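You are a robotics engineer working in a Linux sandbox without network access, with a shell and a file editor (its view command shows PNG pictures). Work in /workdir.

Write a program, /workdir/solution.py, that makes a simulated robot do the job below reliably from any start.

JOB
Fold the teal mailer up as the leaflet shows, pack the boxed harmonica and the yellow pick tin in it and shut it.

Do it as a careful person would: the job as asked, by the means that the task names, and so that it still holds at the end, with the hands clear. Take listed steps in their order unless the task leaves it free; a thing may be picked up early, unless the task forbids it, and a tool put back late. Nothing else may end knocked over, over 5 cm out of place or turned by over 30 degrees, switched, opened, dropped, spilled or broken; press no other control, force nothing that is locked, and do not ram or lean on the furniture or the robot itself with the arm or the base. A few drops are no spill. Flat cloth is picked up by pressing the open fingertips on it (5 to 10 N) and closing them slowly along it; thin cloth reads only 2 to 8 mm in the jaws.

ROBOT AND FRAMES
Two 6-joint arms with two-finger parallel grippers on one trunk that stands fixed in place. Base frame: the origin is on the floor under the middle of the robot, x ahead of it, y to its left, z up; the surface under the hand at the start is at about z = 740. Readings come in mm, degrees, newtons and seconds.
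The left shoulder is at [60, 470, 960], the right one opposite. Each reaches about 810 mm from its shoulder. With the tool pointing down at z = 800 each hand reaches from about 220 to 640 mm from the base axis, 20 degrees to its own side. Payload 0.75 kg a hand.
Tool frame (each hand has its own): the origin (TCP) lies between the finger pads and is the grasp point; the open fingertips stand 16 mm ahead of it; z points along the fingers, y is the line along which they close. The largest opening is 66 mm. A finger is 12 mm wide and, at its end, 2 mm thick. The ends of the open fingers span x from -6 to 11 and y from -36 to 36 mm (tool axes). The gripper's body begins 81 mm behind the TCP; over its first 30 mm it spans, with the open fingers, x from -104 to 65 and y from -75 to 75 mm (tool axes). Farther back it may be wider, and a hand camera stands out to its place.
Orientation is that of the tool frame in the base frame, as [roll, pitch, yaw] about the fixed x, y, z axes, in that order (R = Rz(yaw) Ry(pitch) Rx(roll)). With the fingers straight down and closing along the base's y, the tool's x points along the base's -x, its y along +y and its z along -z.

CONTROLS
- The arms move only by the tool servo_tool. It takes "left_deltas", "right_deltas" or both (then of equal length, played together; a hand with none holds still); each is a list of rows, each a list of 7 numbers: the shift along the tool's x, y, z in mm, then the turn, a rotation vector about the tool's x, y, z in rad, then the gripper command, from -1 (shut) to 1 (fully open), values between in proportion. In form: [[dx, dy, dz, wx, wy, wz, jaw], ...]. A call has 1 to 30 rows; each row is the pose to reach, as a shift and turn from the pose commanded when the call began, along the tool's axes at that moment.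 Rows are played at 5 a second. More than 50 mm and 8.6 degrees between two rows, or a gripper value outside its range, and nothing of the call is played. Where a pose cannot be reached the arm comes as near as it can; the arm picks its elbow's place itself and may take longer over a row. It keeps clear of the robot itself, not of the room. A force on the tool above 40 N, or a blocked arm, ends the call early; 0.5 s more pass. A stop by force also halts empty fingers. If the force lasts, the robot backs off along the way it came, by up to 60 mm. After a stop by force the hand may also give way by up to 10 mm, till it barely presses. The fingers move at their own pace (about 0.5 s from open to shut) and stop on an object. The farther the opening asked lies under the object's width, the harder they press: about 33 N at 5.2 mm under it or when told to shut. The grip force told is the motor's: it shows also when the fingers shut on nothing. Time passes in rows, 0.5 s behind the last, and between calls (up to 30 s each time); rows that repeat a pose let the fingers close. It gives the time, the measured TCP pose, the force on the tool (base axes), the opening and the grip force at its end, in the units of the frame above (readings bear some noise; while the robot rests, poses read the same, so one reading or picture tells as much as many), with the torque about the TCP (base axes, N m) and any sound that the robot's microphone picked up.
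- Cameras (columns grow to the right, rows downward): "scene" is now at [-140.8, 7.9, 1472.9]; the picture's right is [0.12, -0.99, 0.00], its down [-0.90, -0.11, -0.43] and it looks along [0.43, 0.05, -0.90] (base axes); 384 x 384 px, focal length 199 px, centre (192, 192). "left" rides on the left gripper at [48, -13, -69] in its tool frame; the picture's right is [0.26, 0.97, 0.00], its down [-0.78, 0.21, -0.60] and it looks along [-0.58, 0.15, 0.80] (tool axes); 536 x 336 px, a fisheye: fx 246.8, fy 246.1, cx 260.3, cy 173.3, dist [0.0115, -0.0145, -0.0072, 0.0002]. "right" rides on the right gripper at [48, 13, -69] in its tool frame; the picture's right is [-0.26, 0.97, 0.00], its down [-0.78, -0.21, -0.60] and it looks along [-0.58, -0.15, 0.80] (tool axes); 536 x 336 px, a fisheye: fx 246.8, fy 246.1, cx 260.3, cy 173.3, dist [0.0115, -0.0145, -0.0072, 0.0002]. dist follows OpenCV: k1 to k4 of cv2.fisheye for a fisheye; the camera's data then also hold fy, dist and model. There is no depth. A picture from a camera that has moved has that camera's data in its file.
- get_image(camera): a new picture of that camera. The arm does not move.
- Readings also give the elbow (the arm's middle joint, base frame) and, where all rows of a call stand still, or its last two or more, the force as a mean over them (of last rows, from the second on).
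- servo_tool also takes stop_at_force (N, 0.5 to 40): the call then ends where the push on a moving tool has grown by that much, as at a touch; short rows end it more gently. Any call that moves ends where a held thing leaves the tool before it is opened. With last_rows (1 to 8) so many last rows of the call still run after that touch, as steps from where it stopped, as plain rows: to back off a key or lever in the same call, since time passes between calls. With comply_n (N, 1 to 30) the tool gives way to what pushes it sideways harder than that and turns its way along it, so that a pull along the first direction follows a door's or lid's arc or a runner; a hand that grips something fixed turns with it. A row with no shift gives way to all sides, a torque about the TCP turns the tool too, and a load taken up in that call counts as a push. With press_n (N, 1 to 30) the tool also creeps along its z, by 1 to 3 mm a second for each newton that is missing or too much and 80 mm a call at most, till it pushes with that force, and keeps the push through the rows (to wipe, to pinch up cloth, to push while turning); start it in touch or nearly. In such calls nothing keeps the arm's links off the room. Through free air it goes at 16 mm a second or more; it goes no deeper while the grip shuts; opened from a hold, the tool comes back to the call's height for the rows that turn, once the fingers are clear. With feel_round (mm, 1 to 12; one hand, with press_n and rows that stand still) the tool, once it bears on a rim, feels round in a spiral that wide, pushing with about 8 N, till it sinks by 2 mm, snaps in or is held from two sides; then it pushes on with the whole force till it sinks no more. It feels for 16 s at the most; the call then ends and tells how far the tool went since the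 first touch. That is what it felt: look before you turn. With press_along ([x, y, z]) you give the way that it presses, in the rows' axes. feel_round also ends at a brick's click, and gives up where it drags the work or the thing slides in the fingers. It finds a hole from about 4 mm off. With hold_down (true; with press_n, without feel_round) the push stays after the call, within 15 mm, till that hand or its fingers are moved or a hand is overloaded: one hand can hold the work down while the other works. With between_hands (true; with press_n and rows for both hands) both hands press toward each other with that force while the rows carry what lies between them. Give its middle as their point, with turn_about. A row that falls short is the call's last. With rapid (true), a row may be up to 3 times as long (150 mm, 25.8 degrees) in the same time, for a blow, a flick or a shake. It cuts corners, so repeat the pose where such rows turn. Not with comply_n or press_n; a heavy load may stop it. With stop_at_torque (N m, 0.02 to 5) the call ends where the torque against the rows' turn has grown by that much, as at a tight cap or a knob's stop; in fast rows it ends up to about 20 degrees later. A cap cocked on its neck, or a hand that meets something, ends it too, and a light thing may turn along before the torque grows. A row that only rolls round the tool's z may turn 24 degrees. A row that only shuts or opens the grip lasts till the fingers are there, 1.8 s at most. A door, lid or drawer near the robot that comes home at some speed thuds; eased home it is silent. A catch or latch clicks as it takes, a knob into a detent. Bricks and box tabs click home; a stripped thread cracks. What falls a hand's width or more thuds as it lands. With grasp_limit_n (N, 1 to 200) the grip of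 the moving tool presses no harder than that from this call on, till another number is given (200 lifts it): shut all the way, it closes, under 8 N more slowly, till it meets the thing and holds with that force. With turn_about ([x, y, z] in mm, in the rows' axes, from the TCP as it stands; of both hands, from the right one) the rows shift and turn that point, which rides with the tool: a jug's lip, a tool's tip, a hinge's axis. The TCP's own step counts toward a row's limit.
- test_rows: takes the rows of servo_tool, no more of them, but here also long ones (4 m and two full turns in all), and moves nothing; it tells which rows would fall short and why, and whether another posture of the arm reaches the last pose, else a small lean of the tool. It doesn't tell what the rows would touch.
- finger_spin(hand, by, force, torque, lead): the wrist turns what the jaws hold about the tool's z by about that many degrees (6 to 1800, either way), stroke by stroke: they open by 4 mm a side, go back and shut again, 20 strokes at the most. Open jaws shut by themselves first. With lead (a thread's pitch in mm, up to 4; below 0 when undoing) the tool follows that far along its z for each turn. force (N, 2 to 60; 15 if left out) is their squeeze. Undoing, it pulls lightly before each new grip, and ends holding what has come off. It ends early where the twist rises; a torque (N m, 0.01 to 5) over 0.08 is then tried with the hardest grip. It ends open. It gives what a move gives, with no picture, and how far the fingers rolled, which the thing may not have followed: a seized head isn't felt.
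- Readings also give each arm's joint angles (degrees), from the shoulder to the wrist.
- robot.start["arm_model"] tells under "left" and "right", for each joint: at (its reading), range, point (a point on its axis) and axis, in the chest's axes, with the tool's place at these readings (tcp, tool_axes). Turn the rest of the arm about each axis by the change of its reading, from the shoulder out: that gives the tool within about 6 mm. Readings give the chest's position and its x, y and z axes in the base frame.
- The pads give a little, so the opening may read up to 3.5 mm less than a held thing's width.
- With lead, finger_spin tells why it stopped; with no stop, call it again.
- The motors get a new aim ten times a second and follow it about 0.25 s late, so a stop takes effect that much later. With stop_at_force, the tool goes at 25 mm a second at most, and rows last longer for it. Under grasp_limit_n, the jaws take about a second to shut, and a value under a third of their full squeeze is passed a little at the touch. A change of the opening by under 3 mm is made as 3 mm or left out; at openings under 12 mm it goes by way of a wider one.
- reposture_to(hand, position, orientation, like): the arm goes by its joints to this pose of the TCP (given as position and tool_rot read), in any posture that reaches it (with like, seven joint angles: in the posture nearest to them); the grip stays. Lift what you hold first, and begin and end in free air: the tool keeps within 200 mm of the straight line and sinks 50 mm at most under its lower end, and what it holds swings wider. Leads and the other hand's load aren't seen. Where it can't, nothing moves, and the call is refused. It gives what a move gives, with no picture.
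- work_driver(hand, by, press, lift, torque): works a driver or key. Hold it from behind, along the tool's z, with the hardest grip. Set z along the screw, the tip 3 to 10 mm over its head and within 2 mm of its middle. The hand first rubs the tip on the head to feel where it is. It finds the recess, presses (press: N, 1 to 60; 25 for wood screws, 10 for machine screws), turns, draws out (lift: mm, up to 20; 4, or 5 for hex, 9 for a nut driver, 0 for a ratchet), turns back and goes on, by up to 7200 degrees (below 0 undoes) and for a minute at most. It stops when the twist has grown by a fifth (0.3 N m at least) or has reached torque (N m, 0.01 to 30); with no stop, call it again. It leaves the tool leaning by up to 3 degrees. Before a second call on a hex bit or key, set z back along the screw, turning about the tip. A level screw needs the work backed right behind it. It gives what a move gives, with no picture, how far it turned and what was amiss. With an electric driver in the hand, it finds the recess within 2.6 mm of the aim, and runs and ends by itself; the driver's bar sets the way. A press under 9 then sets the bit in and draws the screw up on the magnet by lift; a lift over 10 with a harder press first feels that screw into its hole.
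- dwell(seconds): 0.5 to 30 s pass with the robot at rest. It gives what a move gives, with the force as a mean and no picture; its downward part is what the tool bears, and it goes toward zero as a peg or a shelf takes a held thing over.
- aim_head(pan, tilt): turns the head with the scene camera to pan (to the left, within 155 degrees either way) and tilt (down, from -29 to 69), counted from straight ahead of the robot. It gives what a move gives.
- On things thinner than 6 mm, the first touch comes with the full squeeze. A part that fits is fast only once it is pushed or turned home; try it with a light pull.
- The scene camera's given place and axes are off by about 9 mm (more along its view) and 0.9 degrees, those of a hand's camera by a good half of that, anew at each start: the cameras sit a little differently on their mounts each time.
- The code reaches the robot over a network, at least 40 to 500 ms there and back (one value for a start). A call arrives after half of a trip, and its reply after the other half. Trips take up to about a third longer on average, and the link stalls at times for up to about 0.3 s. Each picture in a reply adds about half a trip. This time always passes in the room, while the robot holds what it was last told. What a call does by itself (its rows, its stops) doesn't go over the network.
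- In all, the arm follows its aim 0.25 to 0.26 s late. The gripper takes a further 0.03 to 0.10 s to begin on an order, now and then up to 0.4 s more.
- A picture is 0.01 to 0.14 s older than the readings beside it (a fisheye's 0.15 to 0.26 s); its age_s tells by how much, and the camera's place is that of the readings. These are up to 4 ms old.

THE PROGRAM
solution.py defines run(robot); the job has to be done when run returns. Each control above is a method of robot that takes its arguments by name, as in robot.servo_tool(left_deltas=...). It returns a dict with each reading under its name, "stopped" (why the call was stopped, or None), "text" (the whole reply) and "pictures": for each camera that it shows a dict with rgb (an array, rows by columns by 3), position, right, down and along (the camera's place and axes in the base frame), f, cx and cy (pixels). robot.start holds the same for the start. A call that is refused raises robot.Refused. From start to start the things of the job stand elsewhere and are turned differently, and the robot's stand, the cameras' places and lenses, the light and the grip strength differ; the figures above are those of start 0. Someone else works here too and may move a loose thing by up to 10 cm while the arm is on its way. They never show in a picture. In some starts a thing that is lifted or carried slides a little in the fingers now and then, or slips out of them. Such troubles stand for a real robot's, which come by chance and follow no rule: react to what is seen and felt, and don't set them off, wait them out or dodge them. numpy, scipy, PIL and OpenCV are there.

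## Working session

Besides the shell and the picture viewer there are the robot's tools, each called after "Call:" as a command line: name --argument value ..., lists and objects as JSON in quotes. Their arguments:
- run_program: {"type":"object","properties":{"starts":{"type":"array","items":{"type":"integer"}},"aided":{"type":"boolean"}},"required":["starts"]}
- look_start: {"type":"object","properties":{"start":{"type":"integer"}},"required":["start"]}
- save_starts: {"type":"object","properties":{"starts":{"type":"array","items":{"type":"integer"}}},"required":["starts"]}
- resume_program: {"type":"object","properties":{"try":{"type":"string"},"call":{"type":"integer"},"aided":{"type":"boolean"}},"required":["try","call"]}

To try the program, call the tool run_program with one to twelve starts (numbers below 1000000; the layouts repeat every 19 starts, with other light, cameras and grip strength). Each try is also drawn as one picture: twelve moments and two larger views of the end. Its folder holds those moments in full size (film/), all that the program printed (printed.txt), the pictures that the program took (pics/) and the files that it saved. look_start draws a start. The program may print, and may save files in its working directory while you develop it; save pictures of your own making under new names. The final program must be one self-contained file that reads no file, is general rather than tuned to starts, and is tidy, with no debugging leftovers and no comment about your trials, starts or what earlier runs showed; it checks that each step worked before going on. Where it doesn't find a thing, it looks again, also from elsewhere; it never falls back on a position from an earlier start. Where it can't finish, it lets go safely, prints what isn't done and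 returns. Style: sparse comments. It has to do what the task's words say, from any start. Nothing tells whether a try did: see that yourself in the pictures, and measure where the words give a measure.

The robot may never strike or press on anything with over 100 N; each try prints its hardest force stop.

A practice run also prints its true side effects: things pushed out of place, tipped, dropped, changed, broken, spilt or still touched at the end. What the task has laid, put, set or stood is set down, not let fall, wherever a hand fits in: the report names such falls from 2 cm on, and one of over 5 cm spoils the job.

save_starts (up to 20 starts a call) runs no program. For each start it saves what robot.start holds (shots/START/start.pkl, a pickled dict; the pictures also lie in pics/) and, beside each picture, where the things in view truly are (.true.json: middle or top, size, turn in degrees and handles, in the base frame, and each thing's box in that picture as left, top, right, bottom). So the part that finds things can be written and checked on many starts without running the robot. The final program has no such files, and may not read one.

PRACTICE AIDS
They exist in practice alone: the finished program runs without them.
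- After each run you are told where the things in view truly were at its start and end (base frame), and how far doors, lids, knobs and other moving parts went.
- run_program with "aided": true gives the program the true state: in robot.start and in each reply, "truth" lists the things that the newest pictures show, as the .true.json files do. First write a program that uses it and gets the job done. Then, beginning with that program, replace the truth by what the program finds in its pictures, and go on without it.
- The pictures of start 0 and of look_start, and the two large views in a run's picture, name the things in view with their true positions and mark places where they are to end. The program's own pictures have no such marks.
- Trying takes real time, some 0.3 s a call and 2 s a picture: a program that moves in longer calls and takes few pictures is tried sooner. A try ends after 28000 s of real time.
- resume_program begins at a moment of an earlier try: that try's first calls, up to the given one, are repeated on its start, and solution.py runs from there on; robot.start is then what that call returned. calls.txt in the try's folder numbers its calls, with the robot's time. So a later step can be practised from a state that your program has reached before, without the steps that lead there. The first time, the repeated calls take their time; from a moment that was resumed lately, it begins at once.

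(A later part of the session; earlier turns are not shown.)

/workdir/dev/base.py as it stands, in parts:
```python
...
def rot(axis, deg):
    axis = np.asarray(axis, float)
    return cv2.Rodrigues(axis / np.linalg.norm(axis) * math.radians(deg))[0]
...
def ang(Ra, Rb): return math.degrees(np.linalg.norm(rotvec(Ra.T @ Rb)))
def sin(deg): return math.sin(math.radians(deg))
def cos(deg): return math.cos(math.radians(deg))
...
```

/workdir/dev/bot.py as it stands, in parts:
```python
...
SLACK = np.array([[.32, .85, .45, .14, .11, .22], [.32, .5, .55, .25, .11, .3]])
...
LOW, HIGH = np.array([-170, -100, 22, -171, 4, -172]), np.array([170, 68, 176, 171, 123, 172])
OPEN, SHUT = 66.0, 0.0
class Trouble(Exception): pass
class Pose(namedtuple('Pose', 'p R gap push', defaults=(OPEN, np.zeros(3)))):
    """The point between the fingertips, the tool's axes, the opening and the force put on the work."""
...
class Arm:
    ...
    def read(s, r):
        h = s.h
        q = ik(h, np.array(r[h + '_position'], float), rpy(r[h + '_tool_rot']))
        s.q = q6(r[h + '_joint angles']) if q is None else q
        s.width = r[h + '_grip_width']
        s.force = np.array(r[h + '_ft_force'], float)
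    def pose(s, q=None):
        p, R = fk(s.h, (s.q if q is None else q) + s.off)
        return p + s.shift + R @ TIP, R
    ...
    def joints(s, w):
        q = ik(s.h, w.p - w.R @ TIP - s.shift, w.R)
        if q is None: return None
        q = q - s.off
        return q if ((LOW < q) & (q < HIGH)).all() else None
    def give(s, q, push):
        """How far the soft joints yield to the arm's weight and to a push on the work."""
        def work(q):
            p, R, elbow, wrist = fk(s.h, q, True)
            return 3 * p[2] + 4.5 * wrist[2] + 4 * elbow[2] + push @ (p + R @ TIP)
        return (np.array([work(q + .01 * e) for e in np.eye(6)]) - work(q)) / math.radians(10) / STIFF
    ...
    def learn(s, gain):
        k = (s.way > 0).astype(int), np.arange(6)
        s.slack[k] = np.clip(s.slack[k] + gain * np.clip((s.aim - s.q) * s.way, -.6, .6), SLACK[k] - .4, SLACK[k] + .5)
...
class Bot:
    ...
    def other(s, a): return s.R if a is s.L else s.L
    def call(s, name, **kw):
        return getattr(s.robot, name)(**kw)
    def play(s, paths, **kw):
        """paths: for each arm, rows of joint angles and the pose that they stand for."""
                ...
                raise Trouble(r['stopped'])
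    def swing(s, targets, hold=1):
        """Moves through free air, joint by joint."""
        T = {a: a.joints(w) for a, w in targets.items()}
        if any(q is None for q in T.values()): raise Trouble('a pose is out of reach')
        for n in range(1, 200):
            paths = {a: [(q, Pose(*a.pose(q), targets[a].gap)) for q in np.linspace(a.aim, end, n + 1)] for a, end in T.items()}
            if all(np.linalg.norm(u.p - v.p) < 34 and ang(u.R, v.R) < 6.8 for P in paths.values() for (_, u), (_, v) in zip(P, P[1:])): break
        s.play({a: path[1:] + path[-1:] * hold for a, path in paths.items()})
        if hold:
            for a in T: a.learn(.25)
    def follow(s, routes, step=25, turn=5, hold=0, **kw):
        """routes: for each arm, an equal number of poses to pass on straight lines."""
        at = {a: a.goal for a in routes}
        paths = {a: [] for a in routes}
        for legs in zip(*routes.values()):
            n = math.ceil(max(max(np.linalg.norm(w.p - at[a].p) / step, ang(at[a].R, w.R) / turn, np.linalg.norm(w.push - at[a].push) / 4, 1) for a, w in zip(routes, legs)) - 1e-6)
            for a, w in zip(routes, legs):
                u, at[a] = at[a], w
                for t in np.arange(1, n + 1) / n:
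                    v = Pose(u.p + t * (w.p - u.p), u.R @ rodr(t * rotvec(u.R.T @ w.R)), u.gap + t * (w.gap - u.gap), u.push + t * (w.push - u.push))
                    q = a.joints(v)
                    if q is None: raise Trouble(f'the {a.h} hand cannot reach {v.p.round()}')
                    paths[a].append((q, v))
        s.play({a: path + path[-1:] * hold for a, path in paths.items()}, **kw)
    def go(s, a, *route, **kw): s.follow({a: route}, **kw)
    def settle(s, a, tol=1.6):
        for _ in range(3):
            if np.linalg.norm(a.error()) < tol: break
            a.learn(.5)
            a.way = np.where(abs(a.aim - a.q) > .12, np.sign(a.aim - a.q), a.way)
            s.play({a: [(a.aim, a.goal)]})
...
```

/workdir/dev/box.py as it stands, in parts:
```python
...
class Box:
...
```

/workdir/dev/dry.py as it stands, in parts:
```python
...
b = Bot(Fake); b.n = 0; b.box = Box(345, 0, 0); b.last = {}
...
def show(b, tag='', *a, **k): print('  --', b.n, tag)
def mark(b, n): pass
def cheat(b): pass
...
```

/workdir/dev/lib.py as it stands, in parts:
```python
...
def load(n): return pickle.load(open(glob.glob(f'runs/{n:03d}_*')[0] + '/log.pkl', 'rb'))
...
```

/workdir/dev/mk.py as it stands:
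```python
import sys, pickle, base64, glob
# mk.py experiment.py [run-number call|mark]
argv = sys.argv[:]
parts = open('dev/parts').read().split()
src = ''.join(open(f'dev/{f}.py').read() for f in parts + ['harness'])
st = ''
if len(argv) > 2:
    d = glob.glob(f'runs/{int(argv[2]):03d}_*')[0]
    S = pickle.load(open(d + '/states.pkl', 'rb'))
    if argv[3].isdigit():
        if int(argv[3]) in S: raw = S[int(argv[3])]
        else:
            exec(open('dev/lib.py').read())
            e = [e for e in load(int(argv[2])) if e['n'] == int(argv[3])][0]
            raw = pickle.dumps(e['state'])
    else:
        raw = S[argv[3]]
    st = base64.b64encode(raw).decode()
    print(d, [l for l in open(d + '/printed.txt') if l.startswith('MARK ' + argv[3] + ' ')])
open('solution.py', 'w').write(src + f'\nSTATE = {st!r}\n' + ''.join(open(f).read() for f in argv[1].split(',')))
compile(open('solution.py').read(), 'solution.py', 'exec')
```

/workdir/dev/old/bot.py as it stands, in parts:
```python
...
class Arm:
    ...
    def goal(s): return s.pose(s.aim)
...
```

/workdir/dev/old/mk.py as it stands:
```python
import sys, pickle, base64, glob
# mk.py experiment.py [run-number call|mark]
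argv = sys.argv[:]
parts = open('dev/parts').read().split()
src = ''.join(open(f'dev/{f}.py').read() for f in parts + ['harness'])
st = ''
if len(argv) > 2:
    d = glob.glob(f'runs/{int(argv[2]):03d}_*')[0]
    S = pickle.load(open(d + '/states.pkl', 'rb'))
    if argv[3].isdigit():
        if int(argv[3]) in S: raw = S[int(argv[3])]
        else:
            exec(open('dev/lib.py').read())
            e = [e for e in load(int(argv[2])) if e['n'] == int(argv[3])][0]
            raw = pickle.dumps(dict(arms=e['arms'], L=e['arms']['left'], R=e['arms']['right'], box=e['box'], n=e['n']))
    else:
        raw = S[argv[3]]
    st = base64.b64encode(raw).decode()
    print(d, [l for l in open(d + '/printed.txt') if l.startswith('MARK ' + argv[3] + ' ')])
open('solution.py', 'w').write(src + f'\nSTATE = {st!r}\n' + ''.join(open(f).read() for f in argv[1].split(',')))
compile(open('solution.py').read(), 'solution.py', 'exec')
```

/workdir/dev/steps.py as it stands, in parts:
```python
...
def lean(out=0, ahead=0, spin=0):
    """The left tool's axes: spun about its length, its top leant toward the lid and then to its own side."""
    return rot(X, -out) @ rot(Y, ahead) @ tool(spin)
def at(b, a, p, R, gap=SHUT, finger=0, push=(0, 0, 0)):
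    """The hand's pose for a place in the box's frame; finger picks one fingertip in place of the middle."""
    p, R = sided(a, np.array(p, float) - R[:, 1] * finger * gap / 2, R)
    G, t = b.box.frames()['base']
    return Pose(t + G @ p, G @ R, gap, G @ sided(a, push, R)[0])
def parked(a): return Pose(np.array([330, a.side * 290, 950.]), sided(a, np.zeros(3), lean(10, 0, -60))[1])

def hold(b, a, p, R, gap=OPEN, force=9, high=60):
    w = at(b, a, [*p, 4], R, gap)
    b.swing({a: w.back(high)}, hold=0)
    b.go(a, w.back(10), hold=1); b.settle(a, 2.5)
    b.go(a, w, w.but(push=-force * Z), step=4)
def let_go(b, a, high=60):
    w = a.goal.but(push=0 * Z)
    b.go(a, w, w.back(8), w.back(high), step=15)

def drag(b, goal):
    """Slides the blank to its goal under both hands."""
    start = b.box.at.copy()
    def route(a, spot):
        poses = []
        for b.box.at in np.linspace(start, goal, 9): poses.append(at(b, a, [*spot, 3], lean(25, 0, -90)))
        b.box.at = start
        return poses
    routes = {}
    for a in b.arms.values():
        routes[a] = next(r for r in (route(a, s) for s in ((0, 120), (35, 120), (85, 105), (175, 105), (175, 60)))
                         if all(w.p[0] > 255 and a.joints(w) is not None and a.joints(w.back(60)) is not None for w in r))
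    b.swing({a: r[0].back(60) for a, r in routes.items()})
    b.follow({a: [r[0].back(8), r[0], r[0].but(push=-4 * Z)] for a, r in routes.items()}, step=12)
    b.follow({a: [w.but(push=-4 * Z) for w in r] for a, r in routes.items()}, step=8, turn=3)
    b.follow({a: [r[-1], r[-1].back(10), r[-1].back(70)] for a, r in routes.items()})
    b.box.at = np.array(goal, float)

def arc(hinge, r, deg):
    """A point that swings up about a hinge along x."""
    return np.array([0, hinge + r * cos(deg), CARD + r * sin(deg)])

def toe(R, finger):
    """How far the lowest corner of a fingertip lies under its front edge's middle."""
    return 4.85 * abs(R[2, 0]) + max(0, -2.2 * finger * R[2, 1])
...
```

```bash
cd /workdir; cat dev/cal.py dev/vis.py dev/geo.py dev/dry.py dev/lib.py dev/mont.py dev/top.py dev/e1.py dev/e2.py
```

```text
def planar(x, y, yaw): return np.array([x, y, TABLE]), rot(Z, yaw)
def match_blank(pic, c, R, yaws, cell=4):
    xs, ys = np.arange(-100, 860, cell), np.arange(-480, 480, cell)
    G = np.stack([*np.meshgrid(xs, ys, indexing='ij'), np.full((len(xs), len(ys)), TABLE + 2)], -1)
    P = (G - c) @ R
    uv = project(pic, P)
    H, W = pic['rgb'].shape[:2]
    t = sample(tealness(pic['rgb']), uv) * ((uv >= 0) & (uv <= [W - 1, H - 1])).all(-1) * (P[..., 2] > .3 * np.linalg.norm(P, axis=-1))
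    seen = (1.0 * (t > .06) - (t < -.06)).astype(np.float32)
    half = np.concatenate(OUTLINE); poly = np.concatenate([half, half[::-1] * [1, -1]])
    n, best = 310 // cell, (-1, 0, 0, 0)
    for yaw in yaws:
        m = np.zeros((2 * n + 1, 2 * n + 1), np.uint8)
        cv2.fillPoly(m, [np.round((poly @ rot(Z, yaw)[:2, :2].T / cell + n)[:, ::-1] * 16).astype(np.int32)], 1, shift=4)
        k = (2.0 * m - cv2.dilate(m, np.ones((17, 17)))).astype(np.float32)
        sc = cv2.filter2D(seen, -1, k, borderType=cv2.BORDER_CONSTANT) / abs(k).sum()
        i, j = np.unravel_index(sc.argmax(), sc.shape)
        best = max(best, (sc[i, j], xs[i], ys[j], yaw))
    return best[0], np.array(best[1:], float)

def pointing(d, spin):
    d = np.array(d, float); d /= np.linalg.norm(d)
    ax = np.cross(-Z, d)
    return (rot(ax, math.degrees(math.acos(-d[2]))) if np.linalg.norm(ax) > 1e-6 else np.eye(3)) @ tool(spin)

VIEWS = [((-40, 170, 190), (0, 0), -50), ((10, 110, 110), (.1, -.25), -130), ((20, 30, 120), (.3, -.7), -170), ((0, 40, 130), (.2, -.6), 0),
         ((-60, 60, 110), (-.35, -.35), 10), ((60, 170, 100), (-.2, .15), -70), ((-30, -10, 110), (0, -.4), -90)]
def calibrate(b):
    pic = b.robot.start['pictures']['scene']
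    score, box = match_blank(pic, *cam_of(pic), range(-180, 180, 3))
    print('scene', score, box)
    shots = []
    for a in (b.L, b.R):
        o = b.R if a is b.L else b.L
        b.swing({o: Pose(np.array([350, o.side * 320, 980.]), tool(-o.side * 50))}, hold=0)
        pics = []
        for p, d, spin in VIEWS:
            p = np.array([np.clip(box[0] + 30, 340, 370) + p[0], .5 * box[1] + a.side * p[1], TABLE + p[2]])
            R = pointing([d[0], a.side * d[1], -1], a.side * spin)
            while a.joints(Pose(p, R)) is None: p[1] += 5 * a.side
            b.swing({a: Pose(p, R)}, hold=2)
            pics.append(b.look(a))
        a.mount, ok = fit_mount(a.h, pics)
        print(a.h, 'mount', ok, (a.mount[0] - mount(a.h)[0]).round(1))
        shots += [(a, p) for p in pics]
    data = []
    for a, pic in shots:
        c, R = a.camera(pic['q'])
        pb, Rb = planar(*match_blank(pic, c, R, box[2] + np.arange(-12, 13, 3))[1])
        c, R, n, e = fit_flat(pic, (c - pb) @ Rb, Rb.T @ R, sched=(30, 20, 12, 8, 5, 4, 3))
        print(a.h, n, e and round(e[3], 2))
        if n > 80: data.append((a, pic, *e[:3]))
    def res(v):
        pb, Rb = planar(*v[:3])
        for a, x in zip((b.L, b.R), v[3:].reshape(2, 9)): a.off, a.shift = x[:6], x[6:]
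        out = [v[3:] * .5]
        for a, pic, Q, t, n in data:
            c, R = a.camera(pic['q'])
            out.append(((project(pic, (Q @ Rb.T + pb - c) @ R) - t) * n).sum(1))
        return np.concatenate(out)
    v = least_squares(res, np.r_[box, np.zeros(18)]).x
    v = least_squares(res, v, loss='soft_l1').x
    print('cal', np.median(abs(res(v))), v.round(2))
    b.box = Box(*v[:3])
    for a in b.arms.values(): a.goal = Pose(*a.pose(a.aim))

from scipy.optimize import least_squares
from scipy.ndimage import map_coordinates

def sample(img, uv):
    return map_coordinates(img, [uv[..., 1], uv[..., 0]], order=1, mode='nearest')
def rodr(v): return cv2.Rodrigues(np.asarray(v, float))[0]
def normals(pic, c, R, P, T, O):
    uv = project(pic, (P - c) @ R)
    t = project(pic, (P + .1 * T - c) @ R) - uv
    o = project(pic, (P + .1 * O - c) @ R) - uv
    n = np.stack([t[:, 1], -t[:, 0]], 1)
    n /= np.linalg.norm(n, axis=1)[:, None] + 1e-12
    return uv, n * np.where((n * o).sum(1) < 0, -1, 1)[:, None]

def mount(h):
    s = SIDE[h]
    r = np.array([0.256 * s, 0.9667, 0]); a = np.array([-0.5768, 0.1528 * s, 0.8025])
    r /= np.linalg.norm(r); a -= r * (a @ r); a /= np.linalg.norm(a)
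    return np.array([48, -13 * s, -69.]), np.array([r, np.cross(a, r), a]).T
def finger_edges(w):
    P, T, O = [], [], []
    for s in (1, -1):
        y = w / 2
        for k in np.linspace(2, 50, 17): P.append([-1.23 - .365 * k, s * (y + .102 * k), 15.7 - k]); T.append([-.365, s * .102, -1]); O.append(-X)
        for k in np.linspace(2, 30, 15): P.append([8.5 + .204 * k, s * (y + 2.25 + .426 * k), 15.7 - k]); T.append([.204, s * .426, -1]); O.append(X)
        for k in np.linspace(.7, 6.6, 8): P.append([k, s * y, 15.7]); T.append(X); O.append(Z)
    return np.array(P), np.array(T), np.array(O)
def fit_mount(h, pics, w=66):
    c0, R0 = mount(h); pic = pics[0]
    P, T, O = finger_edges(w)
    V = np.mean([p['rgb'].max(2).astype(np.float32) for p in pics], 0)
    L = np.log(cv2.GaussianBlur(V, (0, 0), 1) + 20); V = cv2.GaussianBlur(V, (0, 0), .7)
    n = normals(pic, c0, R0, P, T, O)[1][::2]
    a = np.arange(-14, 14.1, 1.)
    g = np.stack(np.meshgrid(a, a, a), -1).reshape(-1, 1, 3)
    uv = project(pic, (P[::2] - c0 - g) @ R0)
    sc = np.clip(sample(L, uv + 2.5 * n) - sample(L, uv - 2.5 * n), -.3, .5).mean(1)
    x = np.r_[g[sc.argmax(), 0], 0, 0, 0]
    pose = lambda x: (c0 + x[:3], rodr(x[3:] / 400) @ R0)
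    for rng in (6, 3, 2):
        uv, n = normals(pic, *pose(x), P, T, O)
        s = np.arange(-rng - 1, rng + 1.01, .2)
        v = sample(V, uv[:, None] + n[:, None] * s[None, :, None])
        g = v[:, 10:] - v[:, :-10]; k = g.argmax(1); ok = (g.max(1) > 12) & (k > 0) & (k < g.shape[1] - 1)
        t = uv + n * s[5:-5][k][:, None]
        def res(x):
            c, R = pose(x)
            return np.r_[((project(pic, (P - c) @ R) - t) * n).sum(1) * ok, x * [.05, .05, .05, .2, .2, .2]]
        x = least_squares(res, x, loss='cauchy', f_scale=.5).x
    return pose(x), np.mean(ok & (abs(res(x)[:len(P)]) < 1))

OUTLINE = [[(-114.7, 12), (-114.7, 84)], [(-113, 87), (-111.5, 110), (-98, 134), (-61, 134)], [(-55, 137), (-55, 148)],
           [(-51.5, 152), (-48, 216), (-38, 216)], [(-18, 216), (18, 216)], [(38, 216), (48, 216), (51.5, 152)], [(55, 148), (55, 137)],
           [(61, 134), (98, 134), (111.5, 110), (112.5, 94)], [(124, 96), (131, 106), (140, 114.5), (150, 121.7), (162, 129), (194, 129), (211.5, 80)],
           [(222, 72.3), (253, 72.3), (261, 70.8), (267.4, 66.5), (271.8, 60), (273.3, 52), (273.3, 0)]]
def outline(ds=4):
    P, T = [], []
    for line in OUTLINE:
        for a, b in zip(np.array(line), np.array(line)[1:]):
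            L = np.linalg.norm(b - a); n = max(1, int(L / ds))
            for k in range(n):
                p = a + (b - a) * (k + .5) / n; t = (b - a) / L
                P += [[p[0], p[1], 3], [p[0], -p[1], 3]]; T += [[t[0], t[1], 0], [-t[0], t[1], 0]]
    return np.array(P), np.array(T), np.cross(Z, T)
def tealness(rgb):
    f = cv2.GaussianBlur(rgb.astype(np.float32), (0, 0), 0.7)
    return ((f[..., 1] + f[..., 2]) / 2 - f[..., 0]) / (f.sum(2) + 40)
def fit_flat(pic, c, R, sched=(45, 30, 20, 12, 8, 5, 4, 3), keep=None):
    P, T, O = outline()
    if keep is not None:
        k = keep(P); P, T, O = P[k], T[k], O[k]
    G = tealness(pic['rgb'])
    for w in sched:
        Q = P.copy(); Q[((c - P) * O).sum(1) > 0, 2] = 1.5
        uv, n = normals(pic, c, R, Q, T, O)
        s = np.arange(-w - 3, w + 3.01, .25)
        S = uv[:, None] + n[:, None] * s[None, :, None]
        v = sample(G, S) * ((S >= 0) & (S <= [535, 335])).all(-1)
        g = (v[:, 8:-16] - v[:, 16:-8]) * ((v[:, :-24] > 0.05) & (v[:, 24:] < -0.05))
        ok = g.max(1) > 0.04
        t = uv + n * s[12:-12][g.argmax(1)][:, None]
        if ok.sum() < 20: return c, R, 0, None
        def res(x): return ((project(pic, (Q[ok] - c - x[:3]) @ (rodr(x[3:] / 300) @ R)) - t[ok]) * n[ok]).sum(1)
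        x = least_squares(lambda x: np.r_[res(x), x * 0.1], np.zeros(6), loss='soft_l1', f_scale=max(w / 8, .5)).x
        e = res(x); c = c + x[:3]; R = rodr(x[3:] / 300) @ R
    good = abs(e) < 1.2
    return c, R, good.sum(), (Q[ok][good], t[ok][good], n[ok][good], np.median(abs(e)))
from scipy.spatial import ConvexHull
def cuboid(x, y, z): return np.array([[a, b, c] for a in x for b in y for c in z], float)
def hand_hulls(w):
    H = {}
    for s in (1, -1):
        P = []
        for k, xa, xb, ya, yb in ((0, -1.2, 8.5, 0, 2.2), (60, -23.1, 20.7, 6.1, 27.8), (97, -25, 25, 8, 30)):
            P += [[x, s * (w / 2 + y), 15.7 - k] for x in (xa, xb) for y in (ya, yb)]
        H['f+' if s > 0 else 'f-'] = np.array(P)
    H['rail'] = cuboid((-15, 17), (-75, 75), (-80, -106))
    H['mount'] = cuboid((-104, -62), (-23, 23), (-97, -150))
    H['arm'] = cuboid((-62, -20), (-23, 23), (-118, -155))
    H['cam'] = cuboid((36, 66), (-26, 26), (-64, -92))
    H['body'] = cuboid((-27, 29), (-33, 33), (-106, -215))
    return {k: v - TIP for k, v in H.items()}
def dense(P, ds=6):
    h = ConvexHull(P); out = []
    for tri in P[h.simplices]:
        n = int(max(np.linalg.norm(tri - np.roll(tri, 1, 0), axis=1)) / ds) + 1
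        out += [tri[0] + (tri[1] - tri[0]) * i / n + (tri[2] - tri[0]) * j / n for i in range(n + 1) for j in range(n + 1 - i)]
    return np.unique(np.round(out), axis=0), h.equations
_HC = {}
def hand(w):
    w = round(w)
    if w not in _HC: _HC[w] = {k: (*dense(v, 8), v) for k, v in hand_hulls(w).items()}
    return _HC[w]
def panel_points(ds=3):
    out = {}
    for n, (_, _, _, line) in PANELS.items():
        L = np.array(line, np.float32); lo, hi = L.min(0), L.max(0)
        P = [(x, y) for x in np.arange(lo[0], hi[0], ds) for y in np.arange(lo[1], hi[1], ds) if cv2.pointPolygonTest(L, (float(x), float(y)), False) >= 0]
        for a, c in zip(L, np.roll(L, 1, 0)): P += list(np.linspace(a, c, int(np.linalg.norm(a - c) / 1.5) + 2))
        out[n] = np.c_[np.array(P), np.full(len(P), CARD)]
    return out
PP = panel_points()
def sdist(P, eq): return (P @ eq[:, :3].T + eq[:, 3]).max(1).min()
def clear(h, p, R, w, box=None, fold=None, other=None, lim=12):
    """near things of a hand pose"""
    out = {}
    q = ik(h, p - R @ TIP, R)
    if q is None: out['REACH'] = 0
    elif not (q[1] < 66 and q[2] > 28 and 8 < q[4] < 120 and abs(q[5]) < 166 and abs(q[3]) < 166): out['JOINT'] = tuple(q.round().astype(int).tolist())
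    H = hand(w)
    for k, (P, eq, V) in H.items():
        Q = P @ R.T + p
        z = (V @ R.T + p)[:, 2].min() - TABLE
        if z < lim and (k[0] != 'f' or z < -1): out[k + '/table'] = round(z)
        d = np.maximum(Q[:, 0] - 165, Q[:, 2] - 835).min()
        if d < lim: out[k + '/plate'] = round(d)
        if box is not None:
            for n, (G, t) in box.frames(fold).items():
                d = sdist((PP[n] @ G.T + t - p) @ R, eq) - CARD
                if d < (lim if k[0] != 'f' else 3): out[k + '/' + n] = round(d)
        if other is not None:
            p2, R2, w2 = other
            for k2, (_, eq2, _) in hand(w2).items():
                d = sdist((Q - p2) @ R2, eq2)
                if d < lim + 8: out[k + '/o' + k2] = round(d)
    return out
def draw(box, hands, fold=None, views=((0, 90), (-90, 0), (180, 0), (-130, 30)), sc=1.0, size=420):
    faces = []
    for n, (G, t) in box.frames(fold).items():
        L = np.array(PANELS[n][3]); faces.append((np.c_[L, np.full(len(L), CARD)] @ G.T + t, (150, 150, 40)))
    for p, R, w in hands:
        for k, V in hand_hulls(w).items():
            Q = V @ R.T + p
            faces += [(Q[s], (60, 60, 200) if k == 'cam' else (110, 110, 110)) for s in ConvexHull(V).simplices]
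    ims = []
    for az, el in views:
        d = rot(Z, az) @ rot(Y, -el) @ X if el != 90 else Z
        r = np.cross(Z, d) if el != 90 else -Y
        r /= np.linalg.norm(r); u = np.cross(d, r)
        im = np.full((size, size, 3), 235, np.uint8); zb = np.full((size, size), -1e9); c0 = np.r_[box.at[:2], TABLE + 70]
        gx, gy = np.meshgrid(np.arange(size), np.arange(size))
        for P, col in faces:
            Q = np.c_[(P - c0) @ r * sc + size / 2, -(P - c0) @ u * sc + size / 2, (P - c0) @ d]
            m = np.zeros((size, size), np.uint8); cv2.fillPoly(m, [np.round(Q[:, :2]).astype(np.int32)], 1)
            e = np.zeros((size, size), np.uint8)
            if col[0] == 150: cv2.polylines(e, [np.round(Q[:, :2]).astype(np.int32)], True, 1)
            k = np.linalg.lstsq(np.c_[Q[:, :2], np.ones(len(Q))], Q[:, 2], rcond=1e-6)[0]
            z = np.clip(k[0] * gx + k[1] * gy + k[2], Q[:, 2].min(), Q[:, 2].max())
            n = np.linalg.svd(P - P.mean(0))[2][2]
            w = (m > 0) & (z > zb); zb[w] = z[w]; im[w] = np.array(col) * (.6 + .4 * abs(n @ np.array([.3, .5, .81]))); im[w & (e > 0)] = 0
        if el == 0: cv2.line(im, (0, int(size / 2 + 70 * sc)), (size, int(size / 2 + 70 * sc)), (0, 100, 200))
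        ims.append(im)
    return np.hstack(ims)
# dry.py 'code' : runs steps without the robot and reports what comes near
exec(open('dev/lib.py').read())
class Fake: start = pickle.load(open('shots/4/start.pkl', 'rb'))
b = Bot(Fake); b.n = 0; b.box = Box(345, 0, 0); b.last = {}
ROWS = []; LIM = 8; FING = False
def play(s, paths, **kw):
    s.n += 1; near = {}; lo, hi = np.full(6, 999.), np.full(6, -999.)
    n = len(next(iter(paths.values())))
    for i in range(n):
        for a, path in paths.items():
            q, w = path[i]
            if abs(q - a.aim).max() > 25: near['JUMP'] = round(abs(q - a.aim).max())
            a.aim = a.q = q; a.goal = w; a.width = max(w.gap, 3); lo, hi = np.minimum(lo, q), np.maximum(hi, q)
        if i % 3 and i != n - 1: continue
        for a in paths:
            o = s.other(a).goal
            for k, v in clear(a.h, *a.goal[:3], s.box, None, o[:3], lim=LIM).items():
                if k == 'JOINT': near[k] = v
                elif FING or k[0] != 'f' or '/o' in k or 'plate' in k: near[a.h[0] + ':' + k] = min(v, near.get(a.h[0] + ':' + k, 99))
    ROWS.append((copy.deepcopy(s.box), [a.goal[:3] for a in s.arms.values()]))
    import inspect
    fr = [f for f in inspect.stack()[1:] if f.function not in ('swing', 'follow', 'go', 'settle')][0]
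    if near: print(s.n, fr.function, ''.join(a.h[0] for a in paths), n, near)
Bot.play = play
Bot.call = lambda s, name, **kw: {}
Bot.look = lambda s, a: None
def show(b, tag='', *a, **k): print('  --', b.n, tag)
def mark(b, n): pass
def cheat(b): pass
def pic(*ns, **kw): cv2.imwrite('v/d.png', np.vstack([draw(ROWS[n - 1][0], ROWS[n - 1][1], **kw) for n in ns]))
for a in b.arms.values(): a.goal = parked(a); a.aim = a.q = a.joints(a.goal)
exec(sys.argv[1])
import sys, types, glob
for f in open('dev/parts').read().split(): exec(open(f'dev/{f}.py').read())
exec(open('dev/harness.py').read())
def load(n): return pickle.load(open(glob.glob(f'runs/{n:03d}_*')[0] + '/log.pkl', 'rb'))
def jac(h, q):
    p, R = fk(h, q); J = np.zeros((6, 6))
    for j in range(6):
        d = np.zeros(6); d[j] = .01
        p2, R2 = fk(h, q + d); J[:3, j] = (p2 - p) / 1000 / math.radians(.01); J[3:, j] = Rot.from_matrix(R2 @ R.T).as_rotvec() / math.radians(.01)
    return J
exec(open('dev/geo.py').read())
import sys, cv2, numpy as np
# usage: mont.py out cols scale files...   (hand pictures are turned upright with flag r)
out, cols, sc = sys.argv[1], int(sys.argv[2]), float(sys.argv[3])
fl = sys.argv[4:]
r = fl[0] == 'r'
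if r: fl = fl[1:]
ims = []
for f in fl:
    im = cv2.imread(f)
    if r and 'scene' not in f: im = im[::-1, ::-1].copy()
    im = cv2.resize(im, None, fx=sc, fy=sc, interpolation=cv2.INTER_CUBIC if sc > 1 else cv2.INTER_AREA)
    cv2.putText(im, f.split('/')[-1][:-4], (4, 14), 0, 0.5, (0, 255, 255), 1)
    ims.append(im)
H = max(i.shape[0] for i in ims); W = max(i.shape[1] for i in ims)
ims = [np.pad(i, ((0, H - i.shape[0]), (0, W - i.shape[1]), (0, 0))) for i in ims]
while len(ims) % cols: ims.append(ims[0] * 0)
cv2.imwrite(out, np.vstack([np.hstack(ims[k:k + cols]) for k in range(0, len(ims), cols)]))
exec(open('dev/lib.py').read())
import json
ims=[]
for s in range(19):
    st=pickle.load(open(f'shots/{s}/start.pkl','rb')); pic=st['pictures']['scene']
    c,R=cam_of(pic); cell=4
    xs,ys=np.arange(900,60,-cell),np.arange(600,-600,-cell)
    G=np.stack([*np.meshgrid(xs,ys,indexing='ij'),np.full((len(xs),len(ys)),742.)],-1)
    uv=project(pic,(G-c)@R).astype(np.float32)
    im=cv2.remap(pic['rgb'][...,::-1].copy(),uv[...,0],uv[...,1],cv2.INTER_LINEAR)
    for x in (200,400,600,700): cv2.line(im,(0,(900-x)//cell),(300,(900-x)//cell),(0,255,255) if x!=600 else (255,0,255),1)
    cv2.line(im,(150,0),(150,210),(0,255,255),1)
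    cv2.putText(im,str(s),(2,14),0,.5,(255,255,255),1)
    ims.append(im)
ims.append(ims[0]*0)
cv2.imwrite('v/m.png',np.vstack([np.hstack(ims[k:k+4]) for k in range(0,20,4)]))
def main(b):
    calibrate(b); cheat(b); show(b, 'cal'); mark(b, 'cal')
    b.swing({a: parked(a) for a in b.arms.values()})
    drag(b, (270, 0, 22)); show(b, 'dragged', [b.L, b.R]); cheat(b); mark(b, 'dragged')
    raise_back(b)
def main(b):
    a, o = b.L, b.R
    for x in (a, o): x.slack = SLACK.copy()
    hold(b, o, (70, 50), lean(20, 0, -90), force=15); show(b, 'hold', [o])
    for tilt, psi in ((0, -20), (15, -35), (25, -20), (30, 0), (40, 0), (40, -20), (55, 0), (55, 25)):
      R = lean(tilt, psi, 0)
      for k, (f, dn) in enumerate(((12, 2.5), (12, 7), (16, 7))):
        cheat(b); out = Y; finger = 1
        tip = lambda d, z, push=0 * Z: at(b, a, np.r_[85, 134, z + toe(R, finger)] + d * out, R, OPEN, finger, push)
        if k == 0: b.go(a, a.goal.moved(30 * Z)); b.swing({a: tip(16, 35)})
        b.go(a, tip(7, 5), hold=1)
        b.go(a, tip(7, 0, -2.5 * Z), tip(1, 0, -2.5 * Z), step=2.5); z0 = a.error()[2]
        b.go(a, tip(0, 0, -dn * Z), tip(0, 0, -dn * Z - f * out))
        v = [(round(a.error()[2] - z0, 1), round(truth(b.last)['Lbe'] * .86, 1))]
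        b.go(a, tip(0, 0, -f * out), tip(0, 9, -f * out), step=1.5); v.append((round(a.error()[2] + 9 - z0, 1), round(truth(b.last)['Lbe'] * .86, 1)))
        print(tilt, psi, f, dn, round(z0, 1), *[f'{p}/{q}' for p, q in v])
        b.go(a, tip(0, 6), tip(0, 2), tip(8, 2), step=3)
```

View /workdir/start0/pics/000_scene.png

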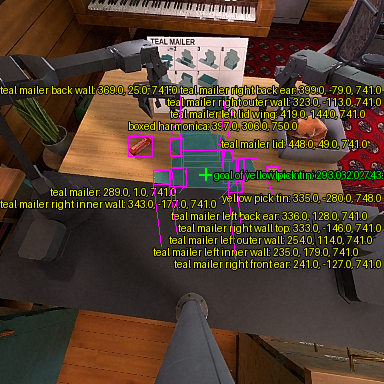

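```bash
cd /workdir; ls runs; ls runs/019_start4 runs/019_start4/film; ls v | head -50; ls shots/0 shots/0/pics; cat shots/0/pics/*scene*.true.json | head -c 5000
```

```text
002_start3
003_start4
004_start4
005_start3
006_start4
007_start4
008_start4
009_start4
010_start4
011_start4
012_start4
013_start4
014_start4
015_start4
016_start4
017_start4
018_start4
018_start5
018_start6
019_start4
020_start4
021_start4
022_start4
runs/019_start4:
calls.txt
film
film.png
log.pkl
pics
printed.txt
solution.py
states.pkl

runs/019_start4/film:
00_0s.png
01_13s.png
02_27s.png
03_34s.png
04_51s.png
05_66s.png
06_81s.png
07_97s.png
08_110s.png
09_122s.png
10_143s.png
11_155s.png
D.pkl
all.png
l.png
m.png
poses.pkl
s0.png
shots/0:
pics
start.pkl

shots/0/pics:
000_left.json
000_left.png
000_left.true.json
000_right.json
000_right.png
000_right.true.json
000_scene.json
000_scene.png
000_scene.true.json
{"time_s": 0.0, "things": [{"name": "teal mailer", "centre": [289.0, 1.0, 741.0], "size": [176.0, 107.0, 3.0], "yaw": -73.0, "tilt": 0, "foot_top_z": [740.0, 743.0], "box": [183, 161, 229, 187]}, {"name": "boxed harmonica", "centre": [397.0, 306.0, 750.0], "size": [108.0, 34.0, 21.0], "yaw": -37.0, "tilt": 0, "foot_top_z": [740.0, 761.0], "box": [128, 136, 152, 156]}, {"name": "teal mailer inside", "top": [293.0, 2.0, 743.0], "size": [132.0, 80.0], "yaw": -73.0}, {"name": "yellow pick tin", "centre": [335.0, -280.0, 748.0], "size": [50.0, 50.0, 16.0], "yaw": -90.0, "tilt": 0, "foot_top_z": [740.0, 756.0], "box": [266, 166, 278, 177]}, {"name": "teal mailer right inner wall", "centre": [343.0, -177.0, 741.0], "handles": [[349.0, -199.0, 741.0]], "moves": "turns", "axis": [-0.96, -0.29, 0.0], "pivot": [334.0, -149.0, 741.0], "now": 0.0, "shut_open": [90.0, 0.0], "box": [238, 158, 257, 179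]}, {"name": "teal mailer left lid wing", "centre": [419.0, 144.0, 741.0], "handles": [[423.0, 168.0, 741.0]], "moves": "turns", "axis": [0.96, 0.29, 0.0], "pivot": [424.0, 122.0, 741.0], "now": 0.0, "shut_open": [90.0, 0.0], "box": [170, 138, 183, 155]}, {"name": "teal mailer left back ear", "centre": [336.0, 128.0, 741.0], "handles": [[327.0, 144.0, 741.0]], "moves": "turns", "axis": [0.96, 0.29, 0.0], "pivot": [345.0, 106.0, 741.0], "now": 0.0, "shut_open": [90.0, 0.0], "box": [171, 156, 183, 168]}, {"name": "teal mailer right wall top", "centre": [333.0, -146.0, 741.0], "moves": "turns", "axis": [-0.96, -0.29, 0.0], "pivot": [332.0, -142.0, 741.0], "now": 0.0, "shut_open": [90.0, 0.0], "box": [236, 159, 244, 180]}, {"name": "teal mailer right outer wall", "centre": [323.0, -113.0, 741.0], "moves": "turns", "axis": [-0.96, -0.29, 0.0], "pivot": [314.0, -84.0, 741.0], "now": -0.0, "shut_open": [90.0, 0.0], "box": [223, 159, 243, 183]}, {"name": "teal mailer right back ear", "centre": [399.0, -79.0, 741.0], "handles": [[401.0, -97.0, 741.0]], "moves": "turns", "axis": [-0.96, -0.29, 0.0], "pivot": [395.0, -56.0, 741.0], "now": 0.0, "shut_open": [90.0, 0.0], "box": [219, 150, 232, 161]}, {"name": "teal mailer left wall top", "centre": [244.0, 147.0, 741.0], "moves": "turns", "axis": [0.96, 0.29, 0.0], "pivot": [245.0, 143.0, 741.0], "now": 0.0, "shut_open": [90.0, 0.0]}, {"name": "teal mailer left outer wall", "centre": [254.0, 114.0, 741.0], "moves": "turns", "axis": [0.96, 0.29, 0.0], "pivot": [263.0, 85.0, 741.0], "now": -0.0, "shut_open": [90.0, 0.0], "box": [169, 167, 186, 186]}, {"name": "teal mailer left inner wall", "centre": [235.0, 179.0, 741.0], "handles": [[228.0, 200.0, 741.0]], "moves": "turns", "axis": [0.96, 0.29, 0.0], "pivot": [243.0, 150.0, 741.0], "now":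 0.0, "shut_open": [90.0, 0.0], "box": [153, 170, 170, 184]}, {"name": "teal mailer lid", "centre": [448.0, 49.0, 741.0], "moves": "turns", "axis": [0.29, -0.96, 0.0], "pivot": [398.0, 34.0, 741.0], "now": -0.0, "shut_open": [90.0, 0.0], "box": [180, 133, 217, 155]}, {"name": "teal mailer back wall", "centre": [369.0, 25.0, 741.0], "moves": "turns", "axis": [0.29, -0.96, 0.0], "pivot": [340.0, 16.0, 741.0], "now": -0.0, "shut_open": [90.0, 0.0], "box": [181, 150, 222, 167]}, {"name": "teal mailer right front ear", "centre": [241.0, -127.0, 741.0], "handles": [[250.0, -143.0, 741.0]], "moves": "turns", "axis": [-0.96, -0.29, 0.0], "pivot": [232.0, -105.0, 741.0], "now": -0.0, "shut_open": [90.0, 0.0], "box": [228, 181, 242, 192]}]}
```

```bash
cd /workdir; cat > /tmp/lay.py <<'E'
import json
for s in range(19):
    T={t['name']:t for t in json.load(open(f'shots/{s}/pics/000_scene.true.json'))['things']}
    m=T['teal mailer']; h=T.get('boxed harmonica'); t=T.get('yellow pick tin')
    print(s, m['centre'][:2], m['yaw']+90, h and (h['centre'][:2],h['yaw']), t and t['centre'][:2])
E
python3 /tmp/lay.py; head -12 runs/019_start4/printed.txt | cut -c1-200
```

```text
0 [289.0, 1.0] 17.0 ([397.0, 306.0], -37.0) [335.0, -280.0]
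1 [297.0, -37.0] 8.0 ([413.0, 382.0], 81.0) [335.0, -280.0]
2 [242.0, -18.0] -3.0 ([350.0, 326.0], 125.0) [285.0, -280.0]
3 [369.0, 18.0] 34.0 ([437.0, 308.0], -117.0) [335.0, -280.0]
4 [334.0, 8.0] 9.0 ([427.0, 414.0], -150.0) [335.0, -280.0]
5 [349.0, -68.0] -34.0 ([449.0, 317.0], -4.0) [335.0, -280.0]
6 [282.0, 35.0] 31.0 ([424.0, 349.0], 159.0) [335.0, -280.0]
7 [336.0, -39.0] -31.0 ([434.0, 366.0], 48.0) [335.0, -280.0]
8 [265.0, -22.0] -25.0 ([449.0, 383.0], 116.0) [335.0, -280.0]
9 [288.0, 6.0] 20.0 ([407.0, 394.0], -16.0) [335.0, -280.0]
10 [326.0, 67.0] -28.0 ([436.0, 355.0], -21.0) [335.0, -280.0]
11 [294.0, 60.0] -27.0 ([409.0, 393.0], -159.0) [335.0, -280.0]
12 [342.0, -42.0] 33.0 ([428.0, 423.0], 67.0) [335.0, -280.0]
13 [266.0, -2.0] 28.0 ([427.0, 320.0], -81.0) [335.0, -280.0]
14 [242.0, -2.0] 0.0 ([359.0, 405.0], -111.0) [285.0, -280.0]
15 [339.0, -4.0] 32.0 ([436.0, 314.0], -29.0) [335.0, -280.0]
16 [321.0, 17.0] -34.0 ([373.0, 398.0], -51.0) [285.0, -280.0]
17 [295.0, 34.0] -34.0 ([444.0, 325.0], 128.0) [335.0, -280.0]
18 [321.0, 45.0] 32.0 ([449.0, 335.0], -115.0) [335.0, -280.0]
scene 0.82322997 [320.  20.   9.]
left mount 1.0 [ 1.3 -0.2  2.2]
right mount 1.0 [0.1 0.1 1.7]
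left 252 0.24
left 199 0.24
left 128 0.24
left 176 0.25
left 222 0.26
left 243 0.25
left 157 0.23
right 264 0.24
right 226 0.25
```

View /workdir/runs/019_start4/film/08_110s.png

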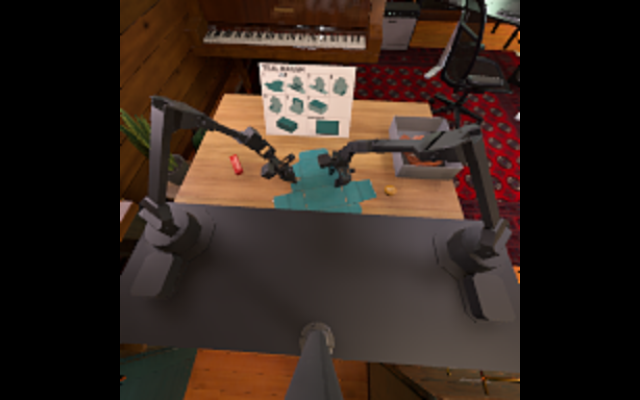

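```bash
cd /workdir; python3 - <<'E'
import re
s=open('dev/bot.py').read()
old=s[s.index('    def swing('):s.index('    def follow(')]
new='''    def swing(s, targets, hold=1):
        """Moves through free air: the fingertips on a straight line, the wrist joint by joint."""
        T = {a: a.joints(w) for a, w in targets.items()}
        if any(q is None for q in T.values()): raise Trouble('a pose is out of reach')
        n = max(max(np.linalg.norm(w.p - a.goal.p) / 30, abs(T[a] - a.aim)[3:].sum() / 7, ang(w.R, a.goal.R) / 6) for a, w in targets.items())
        for n in range(math.ceil(n + 1e-3), 300, 2):
            paths = {a: [a.carry(q, p, w.gap) for q, p in zip(np.linspace(a.aim, T[a], n + 1), np.linspace(a.pose(a.aim)[0], w.p, n + 1))]
                     for a, w in targets.items()}
            if all(ang(u.R, v.R) < 6.8 for P in paths.values() for (_, u), (_, v) in zip(P, P[1:])): break
        s.play({a: path[1:] + path[-1:] * hold for a, path in paths.items()})
        if hold:
            for a in T: a.learn(.25)
'''
s=s.replace(old,new)
s=s.replace('''    def give(s, q, push):''','''    def carry(s, q, p, gap):
        """Keeps the wrist joints of q and brings the fingertips as near to p as the arm can."""
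        for _ in range(3):
            now = s.pose(q)[0]
            J = np.array([s.pose(q + e)[0] - now for e in np.eye(6)[:3]])
            q = np.clip(q + np.r_[np.linalg.solve(J @ J.T + .3 * np.eye(3), J @ (p - now)), 0, 0, 0], LOW, HIGH)
        return q, Pose(*s.pose(q), gap)
    def give(s, q, push):''')
open('dev/bot.py','w').write(s)

s=open('dev/steps.py').read()
old=s[s.index('def drag('):s.index('def arc(')]
new='''def drag(b, goal):
    """Slides the flat blank by two fingertips in the notches between its back ears and wings."""
    notch = lambda a, y, z, push=0: at(b, a, [118, y, z], lean(42, 0, -90), push=-push * Z)
    notch = lambda a, y, z, push=0: at(b, a, [118, y, z + 3], lean(42, 0, -90), push=-push * Z)
    arms = list(b.arms.values())
    b.swing({a: notch(a, 125, 40) for a in arms})
    b.follow({a: [notch(a, 112, 7)] for a in arms}, hold=1)
    for a in arms: b.settle(a, 2)
    b.follow({a: [notch(a, 110, 0), notch(a, 110, 0, 2), notch(a, 95, 0, 2)] for a in arms}, step=4); show(b, 'notch', arms)
    routes = {a: [] for a in arms}
    for b.box.at in np.linspace(b.box.at, goal, 9):
        for a in arms: routes[a].append(notch(a, 95, 0, 2))
    b.follow(routes, step=8, turn=3, hold=1); show(b, 'moved', arms)
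    b.follow({a: [notch(a, 100, 0), notch(a, 106, 8), notch(a, 150, 60)] for a in arms}, step=15)

'''
s=s.replace(old,new)
s+='''
def raise_front(b, a):
    o = b.other(a)
    b.swing({a: parked(a)})
    hold(b, o, (22, -20), lean(0, 20, -180), force=15); show(b, 'hold', [o])
    R = rot(Y, -12) @ lean(35, 0, -90)
    finger = np.sign(-R[0, 1])
    def tip(x, z, y=30, push=0 * Z): return at(b, a, [x, y, z + toe(R, finger)], R, OPEN, finger, push)
    def round_(r, deg, y=30, push=0):
        return tip(-53.5 - r * cos(deg), r * sin(deg), y, push * np.array([cos(deg), 0, -sin(deg)]))
    b.swing({a: tip(-118, 45)})
    b.go(a, tip(-121.5, 5), hold=1); b.settle(a); show(b, 'down', [a])
    b.go(a, tip(-121.5, 0, push=-2.5 * Z), tip(-114.6, 0, push=-2.5 * Z), tip(-114.6, 0, push=12 * X - 2.5 * Z), step=2.5); show(b, 'in', [a, o])
    b.go(a, *[round_(61, t, push=12) for t in range(0, 21, 2)], step=3); show(b, 'up', [a, o])
    b.go(a, *[round_(61, t, push=12 - (t - 20) / 4) for t in range(24, 53, 4)], step=3); show(b, 'up', [a, o])
    b.go(a, round_(54, 62, 40), round_(50, 78, 55), round_(50, 90, 68), step=4); show(b, '90', [a, o])
    for wall in (110, 130, 145, 155):
        b.go(a, *[round_(50, t - 5, 70) for t in (wall - 10, wall - 5, wall)], step=4, hold=1); show(b, wall, [a, o])
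    b.call('dwell', seconds=5)
    b.go(a, *[round_(50, t, 70) for t in range(140, 69, -10)], step=6, hold=1); show(b, 'back', [a, o])
    b.go(a, tip(-75, 75, 70), tip(-65, 120, 120))
    let_go(b, o); show(b, 'done', [a, o])
'''
open('dev/steps.py','w').write(s)
E
cat > /tmp/d1.py <<'E'
import json
for st in range(19):
    T={t['name']:t for t in json.load(open(f'shots/{st}/pics/000_scene.true.json'))['things']}['teal mailer']
    b.box=Box(*T['centre'][:2],T['yaw']+90); print('start',st,b.box.at)
    for a in b.arms.values(): a.goal = parked(a); a.aim = a.q = a.joints(a.goal)
    try: drag(b,(285,0,25*np.sign(b.box.at[2]+.1)))
    except Trouble as e: print(e)
b.box=Box(285,0,-25)
for a in b.arms.values(): a.goal = parked(a); a.aim = a.q = a.joints(a.goal)
raise_front(b,b.L)
E
python3 dev/dry.py "$(cat /tmp/d1.py)" | grep -v -- '--'
```

```text
start 0 [289.   1.  17.]
start 1 [297. -37.   8.]
start 2 [242. -18.  -3.]
start 3 [369.  18.  34.]
a pose is out of reach
start 4 [334.   8.   9.]
start 5 [349. -68. -34.]
a pose is out of reach
start 6 [282.  35.  31.]
22 drag lr 3 {'JOINT': (39, 25, 142, 153, 30, -172)}
the left hand cannot reach [326. 191. 746.]
start 7 [336. -39. -31.]
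a pose is out of reach
start 8 [265. -22. -25.]
24 drag lr 3 {'JOINT': (39, 26, 138, 143, 29, -167)}
25 drag lr 7 {'JOINT': (41, 29, 135, 144, 28, -166)}
26 drag lr 10 {'JOINT': (41, 29, 135, 144, 28, -166)}
start 9 [288.   6.  20.]
start 10 [326.  67. -28.]
start 11 [294.  60. -27.]
start 12 [342. -42.  33.]
43 drag lr 45 {'JOINT': (27, 68, 37, 42, 83, -104)}
the right hand cannot reach [506. -77. 766.]
start 13 [266.  -2.  28.]
45 drag lr 3 {'JOINT': (45, 27, 137, 155, 27, -170)}
46 drag lr 7 {'JOINT': (46, 29, 133, 155, 26, -169)}
47 drag lr 10 {'JOINT': (44, 30, 132, 150, 25, -166)}
start 14 [242.  -2.   0.]
start 15 [339.  -4.  32.]
a pose is out of reach
start 16 [321.  17. -34.]
54 drag lr 47 {'JOINT': (30, 67, 38, 43, 81, -103)}
the left hand cannot reach [485.  49. 766.]
start 17 [295.  34. -34.]
55 drag lr 50 {'JOINT': (50, 21, 135, 167, 18, -172)}
the right hand cannot reach [ 327. -130.  766.]
start 18 [321.  45.  32.]
a pose is out of reach
60 raise_front l 31 {'l:f+/omount': 6, 'l:f-/plate': 0}
61 raise_front l 3 {'l:f+/omount': 15, 'l:f-/plate': -9, 'l:rail/plate': -12}
62 raise_front l 8 {'l:f-/plate': -9, 'l:rail/plate': -13}
63 raise_front l 11 {'l:f-/plate': -3, 'l:rail/plate': -9, 'l:f+/omount': 15}
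64 raise_front l 16 {'l:f+/omount': 2, 'l:f-/plate': 1, 'l:rail/plate': 2, 'l:f+/oarm': 16}
65 raise_front l 15 {'l:f+/omount': 2, 'l:f+/oarm': 14, 'l:f+/of-': 1, 'l:mount/omount': 11, 'l:f+/orail': 10}
66 raise_front l 7 {'l:f+/of-': -9, 'l:f+/orail': 2, 'l:mount/omount': 9}
67 raise_front l 8 {'l:f+/of-': -11, 'l:f+/orail': -11, 'l:mount/omount': 5}
68 raise_front l 7 {'l:f+/of-': -11, 'l:f+/orail': -13, 'l:mount/omount': 3, 'l:rail/orail': 14, 'l:mount/oarm': 12}
69 raise_front l 6 {'l:f+/of-': -11, 'l:f+/orail': -13, 'l:rail/orail': 14, 'l:mount/omount': 3, 'l:mount/oarm': 7}
70 raise_front l 17 {'l:f+/of-': -11, 'l:f+/orail': -13, 'l:rail/orail': 14, 'l:mount/omount': 3, 'l:mount/oarm': 9}
```

```bash
cd /workdir; python3 - <<'E'
s=open('dev/bot.py').read()
s=s.replace('''    def carry(s, q, p, gap):''','''    def ease(s, *poses):
        """How many degrees the joints keep from their limits over these poses."""
        Q = [s.joints(w) for w in poses]
        return -1 if any(q is None for q in Q) else min(np.minimum(q - LOW, (HIGH - q) * [1, 3, 1, 1, 1, 1]).min() for q in Q)
    def carry(s, q, p, gap):''')
open('dev/bot.py','w').write(s)
s=open('dev/steps.py').read()
old=s[s.index('def drag('):s.index('def arc(')]
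new='''def drag(b, goal):
    """Slides the flat blank by two fingertips in the notches between its back ears and wings."""
    arms, start = list(b.arms.values()), b.box.at
    def notch(a, y, z, push=0):
        leans = [(out, ahead) for out in (15, 25, 35, 45, 55) for ahead in (0, -10, -20, -30)]
        pose = lambda l, y, z, push=0: at(b, a, [118, y, z + 3], lean(*l, -90), push=-push * Z)
        return pose(max(leans, key=lambda l: min(a.ease(pose(l, 95, 0), pose(l, 125, 40)), 25) + .4 * l[1] - .02 * abs(l[0] - 30)), y, z, push)
    b.swing({a: notch(a, 125, 40) for a in arms})
    b.follow({a: [notch(a, 112, 7)] for a in arms}, hold=1)
    for a in arms: b.settle(a, 2)
    b.follow({a: [notch(a, 110, 0), notch(a, 110, 0, 2), notch(a, 95, 0, 2)] for a in arms}, step=4); show(b, 'notch', arms)
    routes = {a: [] for a in arms}
    for b.box.at in np.linspace(start, goal, 5)[1:]:
        for a in arms: routes[a].append(notch(a, 95, 0, 2))
    b.follow(routes, step=6, turn=2, hold=1); show(b, 'moved', arms)
    b.follow({a: [notch(a, 100, 0), notch(a, 106, 8), notch(a, 125, 40)] for a in arms}, step=15)

'''
s=s.replace(old,new)
s=s.replace("hold(b, o, (22, -20), lean(0, 20, -180), force=15)","hold(b, o, (24, -3), lean(0, 20, 0), force=15)")
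open('dev/steps.py','w').write(s)
E
sed -i 's/(285,0,25\*/(300,0,35*/; s/Box(285,0,-25)/Box(300,0,-35)/' /tmp/d1.py
python3 dev/dry.py "$(cat /tmp/d1.py)" | grep -v -- '--' | grep -B1 -v '^start'
```

```text
start 18 [321.  45.  32.]
104 raise_front l 16 {'l:f+/ocam': 10}
105 raise_front l 15 {'l:f+/ocam': 7, 'l:f+/of+': 13}
106 raise_front l 7 {'l:f+/of+': 3, 'l:f+/orail': 8}
107 raise_front l 8 {'l:f+/of+': 2, 'l:f+/orail': -2}
108 raise_front l 7 {'l:f+/of+': 2, 'l:f+/orail': -2}
109 raise_front l 6 {'l:f+/of+': 4, 'l:f+/orail': -1}
110 raise_front l 17 {'l:f+/of+': 2, 'l:f+/orail': -2}
```

```bash
cd /workdir; python3 - <<'E'
s=open('dev/steps.py').read()
s=s.replace("def tip(x, z, y=30, push=0 * Z): return at(b, a, [x, y, z + toe(R, finger)], R, OPEN, finger, push)","def tip(x, z, y=30, push=0 * Z): return at(b, a, [x, y, z + toe(R, finger)], R, np.interp(y, [40, 68], [OPEN, 24]), finger, push)")
open('dev/steps.py','w').write(s)
E
python3 dev/dry.py "$(cat /tmp/d1.py)" | grep -v -- '--' | grep -B1 -v '^start'
cat > dev/e1.py <<'E'
def main(b):
    for x in b.arms.values(): x.slack = SLACK.copy()
    b.swing({a: parked(a) for a in b.arms.values()})
    s = 1 if b.box.at[2] > 0 else -1
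    drag(b, (300, 0, 35 * s)); show(b, 'dragged', [b.L, b.R]); cheat(b)
    b.swing({a: parked(a) for a in b.arms.values()}); mark(b, 'dragged')
    raise_front(b, b.R if s > 0 else b.L); mark(b, 'front')
E
python3 dev/mk.py dev/e1.py 19 cal
```

```text
start 18 [321.  45.  32.]
104 raise_front l 16 {'l:f+/ocam': 10}
105 raise_front l 12 {'l:f+/ocam': 7}
108 raise_front l 7 {'l:f+/of+': 14}
109 raise_front l 6 {'l:f+/of+': 9, 'l:f+/orail': 14}
110 raise_front l 17 {'l:f+/of+': 11, 'l:f+/orail': 16}
runs/019_start4 ['MARK cal 30\n']
```

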